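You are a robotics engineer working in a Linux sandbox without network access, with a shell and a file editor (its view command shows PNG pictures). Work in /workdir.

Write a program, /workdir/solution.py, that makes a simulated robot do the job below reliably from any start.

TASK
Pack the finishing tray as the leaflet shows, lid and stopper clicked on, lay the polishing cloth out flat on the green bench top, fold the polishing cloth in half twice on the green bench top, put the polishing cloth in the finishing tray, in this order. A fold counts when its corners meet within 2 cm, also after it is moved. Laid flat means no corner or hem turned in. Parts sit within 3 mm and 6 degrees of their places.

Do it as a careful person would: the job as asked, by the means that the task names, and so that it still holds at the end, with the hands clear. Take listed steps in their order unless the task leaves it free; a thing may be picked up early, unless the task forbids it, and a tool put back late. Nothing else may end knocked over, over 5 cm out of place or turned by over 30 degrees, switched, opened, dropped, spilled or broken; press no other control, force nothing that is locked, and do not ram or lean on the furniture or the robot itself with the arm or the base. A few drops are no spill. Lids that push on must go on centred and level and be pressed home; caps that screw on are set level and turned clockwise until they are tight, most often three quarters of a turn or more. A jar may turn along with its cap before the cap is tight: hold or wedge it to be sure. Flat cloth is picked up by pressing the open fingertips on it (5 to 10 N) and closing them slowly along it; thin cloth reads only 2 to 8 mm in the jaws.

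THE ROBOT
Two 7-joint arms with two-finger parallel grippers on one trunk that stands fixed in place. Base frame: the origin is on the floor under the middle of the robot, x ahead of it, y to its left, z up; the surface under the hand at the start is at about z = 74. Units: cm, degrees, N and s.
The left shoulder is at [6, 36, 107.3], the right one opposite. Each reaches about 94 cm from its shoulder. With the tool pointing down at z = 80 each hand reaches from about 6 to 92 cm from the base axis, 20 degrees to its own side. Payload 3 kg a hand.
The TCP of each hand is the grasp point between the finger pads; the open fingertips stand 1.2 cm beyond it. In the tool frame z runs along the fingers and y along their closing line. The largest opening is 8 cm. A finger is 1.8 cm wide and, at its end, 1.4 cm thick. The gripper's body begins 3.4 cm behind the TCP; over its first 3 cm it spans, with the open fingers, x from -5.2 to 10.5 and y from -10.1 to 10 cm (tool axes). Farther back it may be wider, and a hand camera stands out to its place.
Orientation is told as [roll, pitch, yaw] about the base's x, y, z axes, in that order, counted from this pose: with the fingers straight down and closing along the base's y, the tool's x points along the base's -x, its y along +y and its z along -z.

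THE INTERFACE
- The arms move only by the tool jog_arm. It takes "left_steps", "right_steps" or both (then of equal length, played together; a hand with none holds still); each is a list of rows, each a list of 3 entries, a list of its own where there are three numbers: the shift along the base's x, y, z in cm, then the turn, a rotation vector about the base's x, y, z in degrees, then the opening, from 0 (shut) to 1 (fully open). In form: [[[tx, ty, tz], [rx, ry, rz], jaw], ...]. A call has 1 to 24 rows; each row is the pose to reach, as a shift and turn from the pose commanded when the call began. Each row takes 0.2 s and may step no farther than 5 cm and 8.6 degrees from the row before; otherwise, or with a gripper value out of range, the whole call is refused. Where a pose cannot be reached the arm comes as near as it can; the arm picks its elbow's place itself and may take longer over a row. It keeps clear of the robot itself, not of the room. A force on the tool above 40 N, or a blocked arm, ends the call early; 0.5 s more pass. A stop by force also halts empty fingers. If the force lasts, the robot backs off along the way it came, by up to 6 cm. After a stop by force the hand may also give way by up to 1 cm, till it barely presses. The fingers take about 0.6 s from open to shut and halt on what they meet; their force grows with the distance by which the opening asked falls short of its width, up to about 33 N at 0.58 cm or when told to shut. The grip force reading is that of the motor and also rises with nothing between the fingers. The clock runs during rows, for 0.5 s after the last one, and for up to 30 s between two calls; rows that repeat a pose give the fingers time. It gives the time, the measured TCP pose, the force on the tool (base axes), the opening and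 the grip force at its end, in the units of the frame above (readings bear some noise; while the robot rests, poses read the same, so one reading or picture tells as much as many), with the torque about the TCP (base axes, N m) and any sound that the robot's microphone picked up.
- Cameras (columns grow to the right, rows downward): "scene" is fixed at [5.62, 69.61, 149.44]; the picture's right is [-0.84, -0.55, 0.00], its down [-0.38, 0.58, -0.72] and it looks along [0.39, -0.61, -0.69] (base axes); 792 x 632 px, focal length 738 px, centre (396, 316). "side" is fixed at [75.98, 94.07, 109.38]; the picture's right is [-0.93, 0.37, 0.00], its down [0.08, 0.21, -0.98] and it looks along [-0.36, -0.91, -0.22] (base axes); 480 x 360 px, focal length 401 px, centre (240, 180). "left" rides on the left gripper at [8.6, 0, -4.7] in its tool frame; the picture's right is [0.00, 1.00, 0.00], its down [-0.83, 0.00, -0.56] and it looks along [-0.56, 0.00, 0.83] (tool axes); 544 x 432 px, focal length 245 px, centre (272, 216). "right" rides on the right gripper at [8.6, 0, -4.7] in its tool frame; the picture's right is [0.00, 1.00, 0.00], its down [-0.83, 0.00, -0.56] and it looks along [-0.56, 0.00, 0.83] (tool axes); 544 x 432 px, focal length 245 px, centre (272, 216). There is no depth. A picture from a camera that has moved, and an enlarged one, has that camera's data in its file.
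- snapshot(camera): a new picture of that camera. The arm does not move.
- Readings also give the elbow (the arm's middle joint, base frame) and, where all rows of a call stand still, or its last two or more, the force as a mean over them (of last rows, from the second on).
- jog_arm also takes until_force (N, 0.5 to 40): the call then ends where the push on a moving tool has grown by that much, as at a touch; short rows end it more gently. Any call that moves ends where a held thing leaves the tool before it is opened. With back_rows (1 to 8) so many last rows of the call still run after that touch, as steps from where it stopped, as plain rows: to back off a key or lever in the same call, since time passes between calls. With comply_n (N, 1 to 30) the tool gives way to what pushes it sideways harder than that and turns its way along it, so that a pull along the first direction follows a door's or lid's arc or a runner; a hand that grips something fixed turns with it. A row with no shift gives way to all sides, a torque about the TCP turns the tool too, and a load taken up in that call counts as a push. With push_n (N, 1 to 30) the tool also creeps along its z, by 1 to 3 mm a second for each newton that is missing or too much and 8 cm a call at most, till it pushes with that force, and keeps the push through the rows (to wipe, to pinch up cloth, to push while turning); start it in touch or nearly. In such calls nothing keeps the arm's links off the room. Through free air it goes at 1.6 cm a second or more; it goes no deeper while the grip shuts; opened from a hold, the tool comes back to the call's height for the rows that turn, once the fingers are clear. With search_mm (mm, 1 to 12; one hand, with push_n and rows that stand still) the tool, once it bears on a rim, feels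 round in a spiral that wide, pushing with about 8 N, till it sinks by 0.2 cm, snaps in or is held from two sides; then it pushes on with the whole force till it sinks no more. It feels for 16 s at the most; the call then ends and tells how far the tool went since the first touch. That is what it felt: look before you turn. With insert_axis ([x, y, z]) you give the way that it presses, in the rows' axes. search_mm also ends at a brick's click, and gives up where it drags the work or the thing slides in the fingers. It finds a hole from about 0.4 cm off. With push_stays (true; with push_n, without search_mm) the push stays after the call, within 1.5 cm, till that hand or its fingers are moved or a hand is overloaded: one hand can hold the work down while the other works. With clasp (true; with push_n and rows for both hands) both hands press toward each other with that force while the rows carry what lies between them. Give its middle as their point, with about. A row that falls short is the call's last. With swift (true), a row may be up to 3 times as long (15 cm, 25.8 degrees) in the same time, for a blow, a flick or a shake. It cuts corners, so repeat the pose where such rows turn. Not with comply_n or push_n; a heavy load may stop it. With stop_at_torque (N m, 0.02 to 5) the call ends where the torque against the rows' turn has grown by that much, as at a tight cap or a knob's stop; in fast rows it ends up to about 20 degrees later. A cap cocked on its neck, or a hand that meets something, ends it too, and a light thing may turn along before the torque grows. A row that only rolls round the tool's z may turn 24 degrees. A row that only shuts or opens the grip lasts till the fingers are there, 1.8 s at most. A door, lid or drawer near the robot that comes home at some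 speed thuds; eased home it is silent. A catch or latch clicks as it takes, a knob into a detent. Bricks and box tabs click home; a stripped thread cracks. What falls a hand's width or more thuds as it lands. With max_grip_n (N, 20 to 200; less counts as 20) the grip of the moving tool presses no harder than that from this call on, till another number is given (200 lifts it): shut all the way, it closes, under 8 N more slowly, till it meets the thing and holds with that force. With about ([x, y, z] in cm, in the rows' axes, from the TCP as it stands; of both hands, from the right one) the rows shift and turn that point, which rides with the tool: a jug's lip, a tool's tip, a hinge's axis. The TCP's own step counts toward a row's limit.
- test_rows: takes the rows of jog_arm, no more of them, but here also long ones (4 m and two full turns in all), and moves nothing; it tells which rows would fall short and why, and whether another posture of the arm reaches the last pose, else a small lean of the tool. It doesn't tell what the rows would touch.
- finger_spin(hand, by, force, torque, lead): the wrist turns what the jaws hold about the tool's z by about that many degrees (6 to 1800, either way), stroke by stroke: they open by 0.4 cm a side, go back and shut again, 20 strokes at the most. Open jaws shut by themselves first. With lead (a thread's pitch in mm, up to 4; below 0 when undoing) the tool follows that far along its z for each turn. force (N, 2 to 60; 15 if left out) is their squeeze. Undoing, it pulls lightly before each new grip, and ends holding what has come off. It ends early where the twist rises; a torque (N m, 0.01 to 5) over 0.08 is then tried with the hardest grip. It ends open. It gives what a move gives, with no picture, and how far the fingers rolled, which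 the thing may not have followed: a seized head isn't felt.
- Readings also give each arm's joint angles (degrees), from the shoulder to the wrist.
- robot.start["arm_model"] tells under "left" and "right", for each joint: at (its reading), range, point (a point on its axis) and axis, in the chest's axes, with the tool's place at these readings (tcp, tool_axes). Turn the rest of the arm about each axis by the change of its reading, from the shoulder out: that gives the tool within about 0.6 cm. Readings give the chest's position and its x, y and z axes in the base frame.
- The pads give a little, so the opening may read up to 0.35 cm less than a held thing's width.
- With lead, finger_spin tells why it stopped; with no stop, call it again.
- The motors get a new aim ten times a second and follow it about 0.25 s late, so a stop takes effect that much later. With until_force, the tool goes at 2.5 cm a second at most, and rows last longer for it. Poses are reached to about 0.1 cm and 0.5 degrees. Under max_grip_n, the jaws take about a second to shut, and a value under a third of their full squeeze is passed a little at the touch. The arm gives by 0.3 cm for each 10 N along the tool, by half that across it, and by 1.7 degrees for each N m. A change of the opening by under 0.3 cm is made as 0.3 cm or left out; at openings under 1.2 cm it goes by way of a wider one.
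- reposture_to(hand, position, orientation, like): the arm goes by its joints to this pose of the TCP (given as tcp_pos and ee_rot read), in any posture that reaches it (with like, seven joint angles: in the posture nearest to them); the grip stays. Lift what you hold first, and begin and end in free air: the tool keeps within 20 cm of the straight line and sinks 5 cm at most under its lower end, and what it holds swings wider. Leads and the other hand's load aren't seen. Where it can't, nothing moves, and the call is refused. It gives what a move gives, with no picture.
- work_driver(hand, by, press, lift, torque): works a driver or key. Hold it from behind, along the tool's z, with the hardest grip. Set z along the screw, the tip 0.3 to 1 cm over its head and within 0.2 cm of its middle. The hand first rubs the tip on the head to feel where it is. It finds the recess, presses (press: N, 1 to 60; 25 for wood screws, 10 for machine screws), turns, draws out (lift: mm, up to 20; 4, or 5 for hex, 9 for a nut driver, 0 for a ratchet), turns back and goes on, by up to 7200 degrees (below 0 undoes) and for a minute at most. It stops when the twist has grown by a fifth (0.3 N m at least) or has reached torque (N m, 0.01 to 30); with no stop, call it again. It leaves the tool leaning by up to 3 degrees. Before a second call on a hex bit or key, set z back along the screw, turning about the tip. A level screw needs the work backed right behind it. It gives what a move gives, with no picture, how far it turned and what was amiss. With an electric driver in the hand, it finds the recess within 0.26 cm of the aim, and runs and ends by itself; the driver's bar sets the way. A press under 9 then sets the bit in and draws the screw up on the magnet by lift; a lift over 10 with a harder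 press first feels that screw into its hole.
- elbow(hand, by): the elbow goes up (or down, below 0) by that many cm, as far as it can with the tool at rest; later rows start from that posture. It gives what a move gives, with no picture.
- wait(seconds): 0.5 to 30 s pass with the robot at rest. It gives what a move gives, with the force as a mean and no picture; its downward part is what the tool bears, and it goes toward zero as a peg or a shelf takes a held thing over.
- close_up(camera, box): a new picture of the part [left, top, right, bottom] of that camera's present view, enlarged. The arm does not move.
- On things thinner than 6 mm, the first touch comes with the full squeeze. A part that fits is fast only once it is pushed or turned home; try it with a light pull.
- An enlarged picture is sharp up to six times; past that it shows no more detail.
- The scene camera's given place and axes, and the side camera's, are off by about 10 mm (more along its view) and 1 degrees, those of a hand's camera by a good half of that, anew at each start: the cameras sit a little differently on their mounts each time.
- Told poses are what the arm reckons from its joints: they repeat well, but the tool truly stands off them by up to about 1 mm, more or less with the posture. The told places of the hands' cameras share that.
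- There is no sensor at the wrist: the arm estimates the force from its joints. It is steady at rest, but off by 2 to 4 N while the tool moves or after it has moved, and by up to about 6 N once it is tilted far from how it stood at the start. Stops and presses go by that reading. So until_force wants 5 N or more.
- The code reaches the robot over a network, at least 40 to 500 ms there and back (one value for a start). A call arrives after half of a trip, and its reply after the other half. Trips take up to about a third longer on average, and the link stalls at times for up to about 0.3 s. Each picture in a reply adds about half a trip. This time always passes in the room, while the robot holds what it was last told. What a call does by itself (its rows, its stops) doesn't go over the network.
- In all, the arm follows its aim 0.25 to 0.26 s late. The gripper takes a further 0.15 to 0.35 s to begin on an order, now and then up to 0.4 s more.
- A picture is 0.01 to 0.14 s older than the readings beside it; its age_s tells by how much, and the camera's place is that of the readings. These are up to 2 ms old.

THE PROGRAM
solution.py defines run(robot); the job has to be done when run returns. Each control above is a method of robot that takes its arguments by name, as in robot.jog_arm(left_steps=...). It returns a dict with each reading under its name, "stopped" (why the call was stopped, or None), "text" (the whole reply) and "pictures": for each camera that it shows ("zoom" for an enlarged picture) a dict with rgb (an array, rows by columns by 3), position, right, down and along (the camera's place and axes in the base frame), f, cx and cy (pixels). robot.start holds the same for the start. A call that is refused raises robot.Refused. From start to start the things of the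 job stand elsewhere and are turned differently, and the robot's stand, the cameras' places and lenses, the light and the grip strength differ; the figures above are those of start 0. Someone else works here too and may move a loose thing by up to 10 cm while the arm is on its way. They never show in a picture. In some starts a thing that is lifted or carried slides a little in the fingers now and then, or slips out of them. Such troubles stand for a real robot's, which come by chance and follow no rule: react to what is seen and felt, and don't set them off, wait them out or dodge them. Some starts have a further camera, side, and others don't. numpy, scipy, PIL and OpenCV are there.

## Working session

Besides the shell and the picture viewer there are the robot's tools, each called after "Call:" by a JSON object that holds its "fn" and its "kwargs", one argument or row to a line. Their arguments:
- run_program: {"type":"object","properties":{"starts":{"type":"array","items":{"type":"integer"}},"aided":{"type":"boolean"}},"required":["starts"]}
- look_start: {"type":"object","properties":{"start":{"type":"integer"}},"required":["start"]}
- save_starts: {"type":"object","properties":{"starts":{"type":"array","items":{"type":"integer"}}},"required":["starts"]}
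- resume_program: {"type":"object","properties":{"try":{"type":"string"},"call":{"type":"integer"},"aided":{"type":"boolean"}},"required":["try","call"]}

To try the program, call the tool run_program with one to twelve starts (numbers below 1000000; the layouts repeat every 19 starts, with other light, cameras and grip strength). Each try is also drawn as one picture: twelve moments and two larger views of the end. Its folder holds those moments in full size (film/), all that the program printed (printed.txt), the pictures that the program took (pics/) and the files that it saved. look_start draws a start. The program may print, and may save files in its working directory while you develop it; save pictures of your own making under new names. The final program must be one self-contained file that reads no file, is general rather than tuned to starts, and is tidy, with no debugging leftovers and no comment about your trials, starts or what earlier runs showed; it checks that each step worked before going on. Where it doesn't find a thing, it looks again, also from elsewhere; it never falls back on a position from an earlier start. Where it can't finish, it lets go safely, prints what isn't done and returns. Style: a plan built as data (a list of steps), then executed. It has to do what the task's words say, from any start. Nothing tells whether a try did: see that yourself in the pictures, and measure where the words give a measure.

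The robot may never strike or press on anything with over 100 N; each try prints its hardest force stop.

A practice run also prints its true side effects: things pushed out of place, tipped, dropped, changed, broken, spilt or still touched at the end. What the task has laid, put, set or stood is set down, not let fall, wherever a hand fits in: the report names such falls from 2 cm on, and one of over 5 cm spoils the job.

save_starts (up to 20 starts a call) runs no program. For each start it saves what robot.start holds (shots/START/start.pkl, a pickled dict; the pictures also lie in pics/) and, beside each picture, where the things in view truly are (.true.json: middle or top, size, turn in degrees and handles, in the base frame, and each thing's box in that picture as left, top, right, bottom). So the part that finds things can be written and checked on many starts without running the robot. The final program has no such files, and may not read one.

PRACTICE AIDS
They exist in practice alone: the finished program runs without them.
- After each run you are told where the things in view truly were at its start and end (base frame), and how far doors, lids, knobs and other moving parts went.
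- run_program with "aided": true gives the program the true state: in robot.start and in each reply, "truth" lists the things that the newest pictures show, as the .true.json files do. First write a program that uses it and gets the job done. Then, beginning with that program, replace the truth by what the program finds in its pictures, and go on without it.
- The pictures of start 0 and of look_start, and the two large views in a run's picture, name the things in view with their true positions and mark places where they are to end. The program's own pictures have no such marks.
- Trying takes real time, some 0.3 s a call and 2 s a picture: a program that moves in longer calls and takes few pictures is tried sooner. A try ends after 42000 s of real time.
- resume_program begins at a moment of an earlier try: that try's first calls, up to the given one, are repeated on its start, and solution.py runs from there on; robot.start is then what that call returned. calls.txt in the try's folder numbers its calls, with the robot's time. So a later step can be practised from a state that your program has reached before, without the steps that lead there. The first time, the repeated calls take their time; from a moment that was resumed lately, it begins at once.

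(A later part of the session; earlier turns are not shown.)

```bash
cd /workdir && ls -la src exp && wc -l src/*.py && cat src/a_head.py src/b_rig.py
```

```text
exp:
total 96
drwxr-xr-x  2 agent agent 4096 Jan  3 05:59 .
drwxr-xr-x 12 agent agent 4096 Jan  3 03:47 ..
-rw-r--r--  1 agent agent  717 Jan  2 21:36 c1.py
-rw-r--r--  1 agent agent 1808 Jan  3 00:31 c10.py
-rw-r--r--  1 agent agent 1411 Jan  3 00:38 c11.py
-rw-r--r--  1 agent agent  371 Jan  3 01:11 c12.py
-rw-r--r--  1 agent agent 1072 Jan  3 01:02 c13.py
-rw-r--r--  1 agent agent  306 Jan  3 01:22 c14.py
-rw-r--r--  1 agent agent  702 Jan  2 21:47 c2.py
-rw-r--r--  1 agent agent  667 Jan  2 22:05 c3.py
-rw-r--r--  1 agent agent  324 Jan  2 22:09 c4.py
-rw-r--r--  1 agent agent  103 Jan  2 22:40 c5.py
-rw-r--r--  1 agent agent 1211 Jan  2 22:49 c6.py
-rw-r--r--  1 agent agent 1248 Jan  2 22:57 c7.py
-rw-r--r--  1 agent agent  805 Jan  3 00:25 c8.py
-rw-r--r--  1 agent agent  373 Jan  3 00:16 c9.py
-rw-r--r--  1 agent agent 7088 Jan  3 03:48 common.py
-rw-r--r--  1 agent agent 1827 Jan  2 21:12 e1.py
-rw-r--r--  1 agent agent  751 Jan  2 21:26 e2.py
-rw-r--r--  1 agent agent  523 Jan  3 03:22 f1.py
-rw-r--r--  1 agent agent  759 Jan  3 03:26 g1.py
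-rw-r--r--  1 agent agent 1424 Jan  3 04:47 g2.py
-rw-r--r--  1 agent agent 2025 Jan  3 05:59 g3.py

src:
total 112
drwxr-xr-x  2 agent agent  4096 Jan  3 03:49 .
drwxr-xr-x 12 agent agent  4096 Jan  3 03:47 ..
-rw-r--r--  1 agent agent  1789 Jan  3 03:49 a_head.py
-rw-r--r--  1 agent agent  9215 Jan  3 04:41 b_rig.py
-rw-r--r--  1 agent agent  4674 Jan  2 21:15 c_see.py
-rw-r--r--  1 agent agent 15673 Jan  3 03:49 d_parts.py
-rw-r--r--  1 agent agent 11146 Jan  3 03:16 e_bench.py
-rw-r--r--  1 agent agent 18396 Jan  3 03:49 f_pack.py
-rw-r--r--  1 agent agent  8748 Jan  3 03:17 g_sheet.py
-rw-r--r--  1 agent agent 15649 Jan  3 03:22 h_cloth.py
-rw-r--r--  1 agent agent  3772 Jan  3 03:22 i_fold.py
   67 src/a_head.py
  201 src/b_rig.py
  101 src/c_see.py
  320 src/d_parts.py
  215 src/e_bench.py
  358 src/f_pack.py
  166 src/g_sheet.py
  295 src/h_cloth.py
   70 src/i_fold.py
 1793 total
from dataclasses import dataclass

import numpy as np
import cv2
from scipy import ndimage, optimize
from scipy.spatial.transform import Rotation

HANDS = ("left", "right")
SIDE = {"left": 1.0, "right": -1.0}
OTHER = {"left": "right", "right": "left"}
SHOULDER = {"left": np.array([6.0, 36.0, 107.3]), "right": np.array([6.0, -36.0, 107.3])}
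BENCH_Z = 74.0
BENCH_TINT = np.array([0.82, 1.0, 0.87])
TIP = 1.2
FULL_OPEN = 8.0
TOOL_DOWN = np.diag([-1.0, 1.0, -1.0])
CAMERA_IN_TOOL = np.array([8.6, 0.0, -4.7])
CAMERA_AXES = np.array([[0.0, -0.827, -0.562], [1.0, 0.0, 0.0], [0.0, -0.562, 0.827]])
AHEAD, LEFTWARD, UP = np.eye(3)


class Trouble(Exception):
    """A step could not be carried out."""


def unit(v):
    v = np.asarray(v, float)
    return v / max(np.linalg.norm(v), 1e-9)


def at(xy, z):
    return np.array([xy[0], xy[1], z], float)


def heading(deg):
    return np.array([np.cos(np.radians(deg)), np.sin(np.radians(deg))])


def bearing(v):
    return np.degrees(np.arctan2(v[1], v[0]))


def across(v):
    """The level vector turned a quarter turn to the left."""
    return np.stack([-v[..., 1], v[..., 0]], -1)


def wrap(deg, period=360.0):
    return (deg + period / 2) % period - period / 2


def turn(axis, deg):
    return Rotation.from_rotvec(unit(axis) * np.radians(deg)).as_matrix()


def angle_between(first, second):
    return np.degrees(Rotation.from_matrix(second @ first.T).magnitude())


def tool(yaw=0.0, pitch=0.0, roll=0.0):
    """Tool axes; a positive pitch swings the fingers toward the camera's side."""
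    return Rotation.from_euler("xyz", [roll, pitch, yaw], degrees=True).as_matrix() @ TOOL_DOWN


def tip_height(axes):
    """How far the TCP stands above the fingers' lowest edge."""
    return TIP * abs(axes[2, 2]) + 0.9 * abs(axes[2, 0])


# ---------------------------------------------------------------- cameras

class View:
    """A picture together with the place and axes of the camera that took it."""

    def __init__(self, picture, correction=None, gain=None):
        self.rgb = np.clip(picture["rgb"] * (1.0 if gain is None else gain), 0, 255).astype(np.uint8)
        self.f = float(picture["f"])
        self.centre = np.array([picture["cx"], picture["cy"]], float) - 0.5
        self.told_pos = np.array(picture["position"], float)
        told = np.column_stack([picture["right"], picture["down"], picture["along"]])
        self.told_axes = Rotation.from_matrix(told).as_matrix()
        self.correct(np.zeros(6) if correction is None else correction)

    def correct(self, correction):
        self.pos = self.told_pos + self.told_axes @ correction[:3]
        self.axes = self.told_axes @ Rotation.from_rotvec(np.radians(correction[3:6])).as_matrix()

    def project(self, points):
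        local = (np.asarray(points, float) - self.pos) @ self.axes
        return self.centre + self.f * local[..., :2] / np.maximum(local[..., 2:], 1e-3)

    def rays(self, pixels):
        flat = (np.asarray(pixels, float) - self.centre) / self.f
        return np.concatenate([flat, np.ones(flat.shape[:-1] + (1,))], -1) @ self.axes.T

    def on_plane(self, pixels, z):
        rays = self.rays(pixels)
        return self.pos + rays * ((z - self.pos[2]) / np.minimum(rays[..., 2:], -1e-3))

    def sample(self, image, points, border=0):
        px = np.clip(self.project(points), -1e4, 1e4).astype(np.float32)
        flat = px.reshape(-1, px.shape[-2], 2)
        out = cv2.remap(image, flat[..., 0], flat[..., 1], cv2.INTER_LINEAR,
                        borderMode=cv2.BORDER_CONSTANT, borderValue=border)
        return out.reshape(px.shape[:-1] + image.shape[2:])


class Grid:
    """A level raster over the bench: rows run along the base's x, columns along its y."""

    def __init__(self, low, high, cell):
        self.low, self.cell = np.array(low, float), cell
        self.shape = tuple(np.ceil((np.array(high) - self.low) / cell).astype(int) + 1)

    def points(self, z):
        return self.world(np.moveaxis(np.indices(self.shape), 0, -1), z)

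    def world(self, cells, z=None):
        xy = self.low + self.cell * np.asarray(cells, float)
        return xy if z is None else np.concatenate([xy, np.full(xy.shape[:-1] + (1,), z)], -1)

    def cells(self, xy):
        return (np.asarray(xy, float)[..., :2] - self.low) / self.cell


# ---------------------------------------------------------------- arms

NEAREST, FARTHEST = 22.3, 69.0
LONGEST_ROW = 4.9


def stretch(hand, position, axes):
    """How far the wrist would stand from the shoulder."""
    arm = position - 20.7 * axes[:, 2] - SHOULDER[hand]
    along = arm @ axes[:, 2]
    return np.hypot(np.linalg.norm(arm - along * axes[:, 2]) - 8.8, along)


def yaw_of(hand, axes):
    """The tool's yaw, counted the way round that this hand's last joint can take."""
    return wrap(bearing(axes[:, 1]) - 90 + 50 * SIDE[hand]) - 50 * SIDE[hand]


def twist(hand, position, axes):
    """The last joint's turn from the arm's plane; positive toward its nearer stop."""
    return SIDE[hand] * (yaw_of(hand, axes) - bearing(position - SHOULDER[hand]))


def between(hand, first, last, share):
    """Tool axes on the way from first to last, turning the way round that the last joint can take."""
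    yaws = yaw_of(hand, first), yaw_of(hand, last)
    leans = turn(UP, -yaws[0]) @ first, turn(UP, -yaws[1]) @ last
    change = Rotation.from_matrix(leans[1] @ leans[0].T).as_rotvec()
    return turn(UP, yaws[0] + share * (yaws[1] - yaws[0])) @ Rotation.from_rotvec(share * change).as_matrix() @ leans[0]


def reachable(hand, position, axes):
    """Whether the hand can take this pose and rise straight up from it."""
    nearest = min(stretch(hand, position + UP * rise, axes) for rise in (0, 6, 12, 18))
    return (nearest > NEAREST + 0.5 and stretch(hand, position, axes) < FARTHEST
            and -185 < twist(hand, position, axes) < 108)


def keep_off(hand, position, axes):
    """The position, moved away from the shoulder if the elbow could not fold that far."""
    while stretch(hand, position, axes) < NEAREST:
        position = position + 0.2 * unit(at(position - 20.7 * axes[:, 2] - SHOULDER[hand], 0))
    return position


class Rig:
    """The two arms and their cameras, driven by poses in the base frame."""

    def __init__(self, robot):
        self.robot = robot
        self.state = dict(robot.start)
        self.jaw = {h: min(1.0, self.width(h) / FULL_OPEN) for h in HANDS}
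        pictures = robot.start["pictures"] or {h: robot.snapshot(camera=h)["pictures"][h] for h in HANDS}
        self.lens = {h: (pictures[h]["f"], np.array([pictures[h]["cx"], pictures[h]["cy"]])) for h in HANDS}
        self.correction = {}
        self.gain = {}
        self.heard = ""

    def call(self, name, **arguments):
        reply = getattr(self.robot, name)(**arguments)
        if "left_tcp_pos" in reply:
            self.state = reply
        self.heard += str(reply.get("heard") or "")
        return reply

    def pos(self, hand):
        return np.array(self.state[hand + "_tcp_pos"], float)

    def axes(self, hand):
        roll, pitch, yaw = self.state[hand + "_ee_rot"]
        return tool(yaw, pitch, roll)

    def width(self, hand):
        return self.state[hand + "_grip_width"]

    def force(self, hand):
        return np.array(self.state[hand + "_wrist_force"], float)

    def rows(self, paths, step, swing):
        """Rows for {hand: [(position, axes, opening), ...]}; None keeps a part of the pose."""
        now = {h: (self.pos(h), self.axes(h), self.jaw[h]) for h in paths}
        origin = dict(now)
        rows = {h: [] for h in paths}
        for leg in zip(*paths.values()):
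            goal = {h: tuple(old if new is None else new for old, new in zip(now[h], pose))
                    for h, pose in zip(paths, leg)}
            spin = {h: Rotation.from_matrix(goal[h][1] @ now[h][1].T).as_rotvec() for h in paths}
            count = max(max(np.linalg.norm(goal[h][0] - now[h][0]) / step,
                            np.degrees(np.linalg.norm(spin[h])) / swing) for h in paths)
            count = max(1, int(np.ceil(count - 1e-6)))
            for h in paths:
                for share in np.arange(1, count + 1) / count:
                    axes = Rotation.from_rotvec(share * spin[h]).as_matrix() @ now[h][1]
                    before = (rows[h] or [origin[h]])[-1][0]
                    shift = keep_off(h, now[h][0] + share * (goal[h][0] - now[h][0]), axes) - before
                    rows[h].append((before + unit(shift) * min(np.linalg.norm(shift), LONGEST_ROW), axes,
                                    now[h][2] + share * (goal[h][2] - now[h][2])))
            now = goal
        return origin, rows

    def follow(self, paths, step=4.0, swing=8.0, **options):
        """Move the hands together through their waypoints; ends early where a call is stopped."""
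        origin, rows = self.rows(paths, step, swing)
        total = len(next(iter(rows.values())))
        size = int(np.ceil(total / np.ceil(total / 21)))
        for first in range(0, total, size):
            steps = {}
            for h in paths:
                chunk = rows[h][first:first + size]
                steps[h + "_steps"] = [
                    [(p - origin[h][0]).tolist(),
                     Rotation.from_matrix(axes @ origin[h][1].T).as_rotvec(degrees=True).tolist(),
                     float(np.clip(jaw, 0, 1))] for p, axes, jaw in chunk]
                origin[h] = chunk[-1]
                self.jaw[h] = chunk[-1][2]
            reply = self.call("jog_arm", **steps, **options)
            if reply["stopped"]:
                break
        return reply

    def move(self, hand, position=None, axes=None, jaw=None, **options):
        return self.follow({hand: [(position, axes, jaw)]}, **options)

    def raise_elbows(self):
        """Bring back an elbow that has swung in toward the other arm."""
        for h in HANDS:
            wrist = self.pos(h) - 20.7 * self.axes(h)[:, 2] - SHOULDER[h]
            if SIDE[h] * (self.state[h + "_elbow"] - SHOULDER[h])[:2] @ across(unit(wrist[:2])) < -6:
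                self.call("elbow", hand=h, by=20)

    def look(self, camera):
        picture = self.call("snapshot", camera=camera)["pictures"][camera]
        return View(picture, self.correction.get(camera), self.gain.get(camera))

    def close_look(self, hand, point, radius):
        """An enlarged picture, from the hand's camera, of what lies round this point."""
        local = ((point - self.pos(hand)) @ self.axes(hand) - CAMERA_IN_TOOL) @ CAMERA_AXES
        focal, centre = self.lens[hand]
        half = min(focal * radius / local[2] / centre[1], 1.0) * centre
        middle = np.clip(centre + focal * local[:2] / local[2], half, 2 * centre - half)
        box = [int(round(edge)) for edge in (*(middle - half), *(middle + half))]
        picture = self.call("close_up", camera=hand, box=box)["pictures"]["zoom"]
        return View(picture, self.correction.get(hand), self.gain.get(hand))
```

```bash
cd /workdir && cat src/c_see.py src/d_parts.py
```

```text
# ---------------------------------------------------------------- colours and calibration

def hsv(rgb, blur=0.8):
    """Hue in degrees, saturation and value from 0 to 1."""
    smooth = cv2.GaussianBlur(rgb.astype(np.float32) / 255, (0, 0), blur)
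    return np.moveaxis(cv2.cvtColor(smooth, cv2.COLOR_RGB2HSV), -1, 0)


def is_bench(rgb):
    hue, sat, val = hsv(rgb, 2.0)
    return (hue > 75) & (hue < 190) & (sat > 0.1) & (val > 0.08)


def white_balance(views):
    """Channel gains that give the bench top its own green."""
    seen = np.median(np.concatenate([v.rgb[is_bench(v.rgb)] for v in views]), 0)
    return BENCH_TINT * seen[1] / seen


def colours(view):
    """Masks of the colours that the things of the job have."""
    hue, sat, val = hsv(view.rgb)
    green = (hue > 85) & (hue < 185) & (sat > 0.11) & (val > 0.05)
    level = np.median(val[green]) if green.any() else 0.3
    hue = wrap(hue)
    return {
        "green": green,
        "yellow": (hue > 39) & (hue < 66) & (sat > 0.4),
        "red": (hue > -20) & (hue < 11) & (sat > 0.42),
        "brown": (hue > 8) & (hue < 27) & (sat > 0.45) & (val < 1.5 * level),
        "tan": (hue > 22) & (hue < 41) & (sat > 0.33) & (sat < 0.72),
        "black": ~green & (sat < 0.33) & (val < 0.85 * level),
        "white": ~green & (sat < 0.22) & (val > 0.95 * level),
    }


def bench_texture(view, grid):
    """The bench's speckle as seen from straight above, and where it is in view."""
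    points = grid.points(BENCH_Z)
    seen = cv2.erode(is_bench(view.rgb).astype(np.uint8), np.ones((5, 5), np.uint8))
    seen = view.sample(seen, points) > 0
    grey = np.log(view.sample(view.rgb[..., :2].astype(np.float32).mean(-1), points) + 8)
    weight = seen.astype(np.float32)
    coarse = cv2.GaussianBlur(grey * weight, (0, 0), 8) / (cv2.GaussianBlur(weight, (0, 0), 8) + 1e-4)
    return cv2.GaussianBlur((grey - coarse) * weight, (0, 0), 1.2), seen


def peak(score):
    """The best place in a score image, to a fraction of a cell."""
    r, c = np.unravel_index(np.argmax(score), score.shape)
    if not (0 < r < score.shape[0] - 1 and 0 < c < score.shape[1] - 1):
        return None
    lines = (score[r - 1:r + 2, c], score[r, c - 1:c + 2])
    return np.array([r, c]) + [0.5 * (a - z) / min(a - 2 * m + z, -1e-9) for a, m, z in lines]


def speckle_matches(views, grid, reach, half=24):
    """Pixel pairs (view, pixel, view, pixel) that show the same spot of the bench."""
    maps = [bench_texture(v, grid) for v in views]
    whole = [cv2.erode(seen.astype(np.uint8), np.ones((2 * half + 1,) * 2, np.uint8)) > 0 for _, seen in maps]
    wide = half + int(reach / grid.cell)
    matches = []
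    for i in range(len(views)):
        for j in range(i):
            for r in range(wide, grid.shape[0] - wide, 28):
                for c in range(wide, grid.shape[1] - wide, 28):
                    if not (whole[i][r, c] and whole[j][r, c]):
                        continue
                    score = cv2.matchTemplate(maps[j][0][r - wide:r + wide + 1, c - wide:c + wide + 1],
                                              maps[i][0][r - half:r + half + 1, c - half:c + half + 1],
                                              cv2.TM_CCOEFF_NORMED)
                    best = peak(score) if score.max() > 0.45 else None
                    if best is not None:
                        spots = grid.world([[r, c], np.array([r, c]) + best - (wide - half)], BENCH_Z)
                        matches.append((i, views[i].project(spots[0]), j, views[j].project(spots[1])))
    return matches


def fit_mount(views, centre):
    """The camera's offset on its mount that makes the views agree, the misfit and the match count."""
    grid = Grid(np.array(centre[:2]) - 20, np.array(centre[:2]) + 20, 0.1)
    correction = np.zeros(6)
    for reach, tolerance in ((3.5, 0.3), (1.0, 0.06), (0.5, 0.04)):
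        matches = speckle_matches(views, grid, reach)
        if len(matches) < 20:
            return correction, np.inf, len(matches)
        first, a, second, b = (np.array(column) for column in zip(*matches))

        def misfit(trial):
            gaps = np.zeros((len(matches), 2))
            for k, view in enumerate(views):
                view.correct(trial)
                gaps[first == k] += view.on_plane(a[first == k], BENCH_Z)[:, :2]
                gaps[second == k] -= view.on_plane(b[second == k], BENCH_Z)[:, :2]
            return np.concatenate([gaps.ravel(), 0.05 * trial])

        correction = optimize.least_squares(misfit, correction, loss="cauchy", f_scale=tolerance).x
        error = np.median(np.abs(misfit(correction)))
    return correction, error, len(matches)


# ---------------------------------------------------------------- the kit's parts

def ring(radius, z, centre=(0.0, 0.0)):
    angles = np.linspace(0, 2 * np.pi, 48, endpoint=False)
    return np.column_stack([centre[0] + radius * np.cos(angles), centre[1] + radius * np.sin(angles),
                            np.full(48, float(z))])


def frame(length, width, z, centre=(0.0, 0.0)):
    return np.array([[centre[0] + a * length / 2, centre[1] + b * width / 2, z]
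                     for a, b in ((1, 1), (-1, 1), (-1, -1), (1, -1))], float)


def solid(*loops):
    return np.concatenate(loops)


def drum(radius, low, high):
    return solid(ring(radius, low), ring(radius, high))


@dataclass(frozen=True, eq=False)
class Part:
    """Heights count from the part's foot.

    grip and head are (width, height) of the places to hold it by when it stands and when it has fallen.
    Each outline is a point set whose hull shows as an edge; each paint is one whose hull has these colours
    (none for bare metal).
    A patch (colours, height, inner radius, outer radius, weight) is a ring that tells the part from afar.
    """
    name: str
    height: float
    radius: float
    grip: tuple
    outlines: tuple
    paints: tuple
    patches: tuple
    round: bool = True
    head: tuple = None
    tilts: tuple = (0,)

    @property
    def hull(self):
        return solid(*self.outlines, *(points for _, points in self.paints))


TIN = Part("wax tin", 4.0, 2.6, (5.2, 3.2), (ring(2.42, 4.0), drum(2.6, 0, 4.0)),
           ((("yellow",), ring(2.42, 4.0)), (("red",), drum(2.6, 0.9, 2.9)),
            ((), drum(2.6, 0, 0.9)), ((), drum(2.6, 2.9, 4.0))),
           (((("yellow",), 4.0, 0.0, 2.1, 1.0), (("yellow",), 4.0, 2.9, 3.6, -1.0)),
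            ((("red",), 3.6, 0.0, 0.9, 1.3), (("red",), 3.6, 1.9, 2.8, -1.2))),
           head=(5.2, 2.0), tilts=(0, 90))
LID = Part("wax tin lid", 1.3, 2.9, (5.8, 1.45), (drum(2.9, 0, 1.2),),
           ((("red",), drum(2.9, 0, 1.2)),),
           (((("red",), 1.0, 0.0, 2.6, 1.0), (("red",), 1.0, 3.9, 4.6, -1.0)),))
BOTTLE = Part("teak oil bottle", 8.2, 1.85, (3.7, 5.4), (ring(0.65, 8.2), ring(1.0, 8.2), drum(1.85, 0, 5.4)),
              ((("brown", "white"), solid(drum(1.85, 0, 5.4), ring(1.0, 6.8))), (("brown", "black"), drum(1.0, 6.8, 8.2))),
              (((("brown",), 6.0, 0.0, 1.2, 0.6), (("brown", "white"), 1.0, 0.0, 1.5, 0.2),
                (("brown", "black"), 7.9, 0.0, 0.8, 0.2), (("brown",), 6.0, 3.4, 4.2, -1.0)),
               ((("brown", "white"), 1.9, 0.0, 1.7, 0.45), (("brown",), 1.9, 0.0, 4.0, 1.0),
                (("brown", "white"), 1.9, 5.2, 6.0, -1.5))),
              head=(2.0, 7.7), tilts=(0, 90))
STOPPER = Part("bottle stopper", 2.4, 1.2, (2.4, 2.3), (drum(1.2, 1.2, 2.3),),
               ((("black",), drum(1.2, 1.2, 2.35)), (("tan",), drum(0.63, 0, 1.2))),
               (((("black",), 2.0, 0.0, 1.0, 1.0), (("black",), 2.0, 2.0, 2.8, -1.5)),
                ((("black", "tan"), 1.2, 0.0, 1.0, 0.25), (("black",), 1.2, 0.0, 1.3, 1.0),
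                 (("black",), 1.2, 2.1, 2.7, -1.5))),
               head=(2.4, 1.8), tilts=(0, 65, 90, 180))
BLOCK = Part("cork rubbing block", 3.6, 3.4, (5.6, 3.2), (solid(frame(4.0, 5.6, 0), frame(4.0, 5.6, 3.6)),),
             ((("tan",), solid(frame(4.0, 5.6, 0), frame(4.0, 5.6, 3.6))),),
             (((("tan",), 3.4, 0.0, 1.9, 0.5), (("tan",), 0.2, 0.0, 1.9, 0.5), (("tan",), 1.8, 4.8, 5.6, -1.0)),),
             round=False)
PARTS = (TIN, LID, BOTTLE, STOPPER, BLOCK)

TRAY_SIZE = (30.0, 23.0)
TRAY_HEIGHT = 2.8
BAY_SIDE = 21.4
BAY_FLOOR = 0.6
POCKET_FLOOR = 1.2
CLOTH_BAY = (-3.5, 0.0)
POCKETS = {TIN: (11.1, 7.6), BOTTLE: (11.1, -0.2), BLOCK: (11.1, -7.6)}
CAP_SEATS = {LID: (TIN, 3.15), STOPPER: (BOTTLE, 7.0)}
TRAY_OUTLINES = (frame(*TRAY_SIZE, TRAY_HEIGHT), frame(BAY_SIDE, BAY_SIDE, TRAY_HEIGHT, CLOTH_BAY),
                 ring(2.72, TRAY_HEIGHT, POCKETS[TIN]), ring(1.97, TRAY_HEIGHT, POCKETS[BOTTLE]),
                 frame(5.8, 4.2, TRAY_HEIGHT, POCKETS[BLOCK]))


@dataclass
class Place:
    """Where a thing is: the middle of its foot, its turn, and its tilt toward the way it is turned."""
    foot: np.ndarray
    yaw: float = 0.0
    tilt: float = 0.0
    score: float = 0.0

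    @property
    def axes(self):
        return turn(UP, self.yaw) @ turn(LEFTWARD, self.tilt)

    def point(self, xy=(0.0, 0.0), z=0.0):
        return self.foot + self.axes @ at(xy, z)


def resting(part, ground, yaw=0.0, tilt=0.0):
    """The place of the part when it rests with its middle over this point."""
    place = Place(np.zeros(3), yaw, tilt)
    lowest = (part.hull @ place.axes[2]).min()
    return Place(ground - at(place.point(z=part.height / 2), lowest), yaw, tilt)


class Edges:
    """Scores how well outlines fall on the edges of a picture."""

    def __init__(self, view, blur):
        self.view = view
        smooth = np.log(cv2.GaussianBlur(view.rgb.astype(np.float32), (0, 0), blur) + 20)
        self.slopes = [cv2.Sobel(smooth, cv2.CV_32F, *order, scale=blur / 8) for order in ((1, 0), (0, 1))]

    def trace(self, outlines, foot, axes, spacing=0.25):
        """Points along the outlines, and the picture's normals at them."""
        points, normals = [], []
        for outline in outlines:
            world = foot + outline @ axes.T
            hull = world[cv2.convexHull(self.view.project(world).astype(np.float32), returnPoints=False).ravel()]
            hull = np.vstack([hull, hull[:1]])
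            run = np.r_[0, np.cumsum(np.linalg.norm(np.diff(hull, axis=0), axis=1))]
            stops = np.arange(spacing / 2, run[-1], spacing)
            along = np.column_stack([np.interp(stops, run, hull[:, k]) for k in range(3)])
            pixels = self.view.project(along)
            tangent = np.roll(pixels, -1, 0) - np.roll(pixels, 1, 0)
            points.append(along)
            normals.append(tangent[:, ::-1] * [1, -1] / (np.linalg.norm(tangent, axis=1, keepdims=True) + 1e-9))
        return np.concatenate(points), np.concatenate(normals)

    def score(self, points, normals):
        gx, gy = (self.view.sample(slope, points) for slope in self.slopes)
        across = gx * normals[:, :1] + gy * normals[:, 1:]
        return np.sqrt(np.linalg.norm(across, axis=-1)).mean(-1)


def refine(view, outlines, guess, reach, spin=0.0):
    """The place near the guess, shifted and spun on the level, at which the outlines fall on edges."""
    middle = solid(*outlines).mean(0)
    outlines = [outline - middle for outline in outlines]
    pivot = guess.foot + guess.axes @ middle
    per_cm = view.f / max((pivot - view.pos) @ view.axes[:, 2], 1.0)
    size = np.linalg.norm(solid(*outlines), axis=1).max()
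    cell, turned = reach / 7, 0.0
    while True:
        edges = Edges(view, max(0.9, 0.6 * cell * per_cm))
        steps = np.stack(np.meshgrid(*[np.arange(-7, 8) * cell] * 2, 0.0), -1).reshape(-1, 3)
        notch = np.degrees(1.5 * cell / size)
        best = (-1.0,)
        for angle in np.arange(-np.ceil(spin / notch), np.ceil(spin / notch) + 1) * notch:
            points, normals = edges.trace(outlines, pivot, turn(UP, turned + angle) @ guess.axes)
            scores = edges.score(points + steps[:, None], normals)
            best = max(best, (scores.max(), angle, int(scores.argmax())))
        pivot, turned = pivot + steps[best[2]], turned + best[1]
        if cell < 0.02:
            return Place(pivot - turn(UP, turned) @ guess.axes @ middle, guess.yaw + turned, guess.tilt, best[0])
        cell, spin = cell / 3.5, min(spin, 1.5 * notch)


def overlap(view, seen, scale, part, place):
    """For each pixel, how well the part's colours match the seen ones with the part's middle shifted there."""
    middle = view.project(place.point(z=part.height / 2))
    hulls = [(view.project(place.foot + points @ place.axes.T) - middle) * scale for _, points in part.paints]
    half = int(np.abs(solid(*hulls)).max()) + 7
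    eye = (view.pos - place.foot) @ place.axes[:, 2]
    labels = np.zeros((2 * half + 1,) * 2, np.uint8)
    for k in np.argsort([-abs(points[:, 2].mean() - eye) for _, points in part.paints]):
        corners = cv2.convexHull(np.round(16 * (hulls[k] + half)).astype(np.int32))
        cv2.fillConvexPoly(labels, corners, int(k) + 1 if part.paints[k][0] else 0, shift=4)
    near = ndimage.binary_dilation(labels, iterations=6)
    common = stray = 0.0
    for k, layer in enumerate(seen):
        elsewhere = near & ((labels == 0) | (part is STOPPER) & (labels != k + 1))
        common = common + cv2.filter2D(layer, -1, (labels == k + 1).astype(np.float32), borderType=cv2.BORDER_CONSTANT)
        stray = stray + cv2.filter2D(layer, -1, elsewhere.astype(np.float32), borderType=cv2.BORDER_CONSTANT)
    return common / (np.count_nonzero(labels) + stray + 1e-6)


def silhouette(view, points, place):
    """The mask of the picture that the hull of these points of a part covers."""
    inside = np.zeros(view.rgb.shape[:2], np.uint8)
    cv2.fillConvexPoly(inside, cv2.convexHull(view.project(place.foot + points @ place.axes.T).astype(np.int32)), 1)
    return inside > 0


def painted_share(view, part, place):
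    """How much of the part's first paint shows its colours in the picture."""
    (names, points), masks = part.paints[0], colours(view)
    return np.any([masks[name] for name in names], 0)[silhouette(view, points, place)].mean()


def edge_grain(view):
    """The direction of the edge at each pixel as a complex number, whatever its sign and contrast."""
    gx, gy = Edges(view, 1.3).slopes
    grain = ((gx + 1j * gy) ** 2).sum(-1)
    return grain / (np.abs(grain) + 1e-3)


def recognise(view, part, ground, reach=3.0):
    """The part's exact place and attitude near this point of the ground, or None."""
    scale = min(1.0, 9 * np.linalg.norm(view.pos - ground) / view.f)
    masks = colours(view)
    seen = [cv2.resize(np.any([masks[n] for n in names], 0).astype(np.float32), None, fx=scale, fy=scale,
                       interpolation=cv2.INTER_AREA) for names, _ in part.paints if names]
    pixels = (np.moveaxis(np.indices(seen[0].shape)[::-1], 0, -1) + 0.5) / scale - 0.5
    attitudes = [(yaw, tilt) for tilt in part.tilts
                 for yaw in (range(0, 360, 15) if tilt % 180 else [0] if part.round else range(0, 180, 10))]
    best = Place(ground)
    for span in (reach, 1.0):
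        found = []
        for yaw, tilt in attitudes:
            place = resting(part, ground, yaw, tilt)
            spots = view.on_plane(pixels, place.point(z=part.height / 2)[2])[..., :2]
            score = overlap(view, seen, scale, part, place) * (np.linalg.norm(spots - ground[:2], axis=-1) < span)
            found.append((score.max(), yaw, tilt, spots.reshape(-1, 2)[score.argmax()]))
        score, yaw, tilt, xy = max(found, key=lambda match: match[0])
        ground = at(xy, ground[2])
        best = resting(part, ground, yaw, tilt)
    if score < 0.4:
        return None
    outlines = part.outlines + ((part.paints[1][1],) if best.tilt else ())
    best = refine(view, outlines, best, 0.6, 0.0 if part.round and best.tilt % 180 == 0 else 15.0)
    return best if best.score > 0.15 else None


def clear_of_fingers(view):
    """The part of a hand camera's picture that the fingers cannot cover."""
    rows = (np.arange(view.rgb.shape[0]) - view.centre[1]) / view.f
    return np.repeat((rows < 0.27)[:, None], view.rgb.shape[1], 1)


def likeness(patches, views, grid, ground):
    """For each cell, how much the views look as if a part with these patches were there (about 0 to 1)."""
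    total, count = np.zeros(grid.shape), np.zeros(grid.shape)
    for view in views:
        masks, score = colours(view), np.zeros(grid.shape)
        seen = np.ones(grid.shape, bool)
        for names, z, inner, outer, weight in patches:
            span = np.arange(-np.ceil(outer / grid.cell), np.ceil(outer / grid.cell) + 1) * grid.cell
            radius = np.hypot(*np.meshgrid(span, span))
            kernel = ((radius >= inner) & (radius <= outer)).astype(np.float32)
            points = ground + UP * z
            layer = view.sample(np.any([masks[n] for n in names], 0).astype(np.float32), points)
            score += weight * cv2.filter2D(layer, -1, kernel / kernel.sum())
            if weight > 0:
                visible = view.sample(clear_of_fingers(view).astype(np.float32), points)
                seen &= cv2.filter2D(visible, -1, kernel / kernel.sum()) > 0.95
        total += score * seen
        count += seen
    return total / np.maximum(count, 1)


def spot(part, views, grid, ground, allowed):
    """The part's rough place among the allowed points of the ground, or None."""
    best = Place(None, score=0.5)
    for patches in part.patches:
        score = ndimage.gaussian_filter(likeness(patches, views, grid, ground), 0.25 / grid.cell) * allowed
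        cell = np.unravel_index(np.argmax(score), score.shape)
        if best.score < min(score[cell] - 0.1 * (best.foot is not None), 0.65):
            best = Place(ground[cell], score=score[cell])
    return None if best.foot is None else best


def largest(mask):
    labels, count = ndimage.label(mask)
    return labels == 1 + np.argmax(np.bincount(labels.ravel())[1:]) if count else mask


def vote(views, grid, name, z):
    """The share of the views that see this colour at each cell."""
    points = grid.points(z)
    seen = [view.sample(clear_of_fingers(view).astype(np.float32), points) for view in views]
    hits = [view.sample(colours(view)[name].astype(np.float32), points) for view in views]
    return sum(h * s for h, s in zip(hits, seen)) / np.maximum(sum(seen), 0.5)


def find_tray(views, grid):
    wood = vote(views, grid, "tan", BENCH_Z + TRAY_HEIGHT) > 0.4
    disc = np.ones((int(6 / grid.cell),) * 2, bool)
    wood = ndimage.binary_fill_holes(ndimage.binary_closing(wood, np.ones((3, 3))))
    labels, count = ndimage.label(ndimage.binary_opening(wood, disc))
    best = None
    for label in range(1, count + 1):
        centre, size, angle = cv2.minAreaRect(grid.world(np.argwhere(labels == label)).astype(np.float32))
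        if np.abs(np.sort(size)[::-1] - TRAY_SIZE).max() > 4.5:
            continue
        yaw = wrap(angle + (90 if size[1] > size[0] else 0), 180)
        for view in views:
            for flip in (0, 180):
                place = refine(view, TRAY_OUTLINES, Place(at(centre, BENCH_Z), yaw + flip), 2.0, 3.0)
                best = place if best is None or place.score > best.score else best
    return best


def find_bench(views, grid):
    """The lowest and highest x and y of the green top."""
    green = ndimage.binary_opening(vote(views, grid, "green", BENCH_Z) > 0.3, np.ones((5, 5)))
    cells = grid.world(np.argwhere(largest(green)))
    return np.percentile(cells, 0.1, 0), np.percentile(cells, 99.9, 0)


def find_leaflet(views, grid, bench):
    """The two ends of the line on which the leaflet's face stands on the bench."""
    xy = grid.points(BENCH_Z)[..., :2]
    on_bench = np.all((xy > bench[0] + 3) & (xy < bench[1] - 2), -1)
    paper = largest(ndimage.binary_opening((vote(views, grid, "white", BENCH_Z) > 0.5) & on_bench))
    columns = np.flatnonzero(paper.any(0))
    if len(columns) * grid.cell < 20:
        return None
    front = grid.world(np.column_stack([paper.argmax(0)[columns], columns]))
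    line = optimize.least_squares(lambda p: np.polyval(p, front[:, 1]) - front[:, 0],
                                  [0.0, np.median(front[:, 0])], loss="cauchy", f_scale=0.3).x
    ys = front[np.abs(np.polyval(line, front[:, 1]) - front[:, 0]) < 1.0, 1]
    return np.array([[np.polyval(line, y), y] for y in (ys.min(), ys.max())])
```

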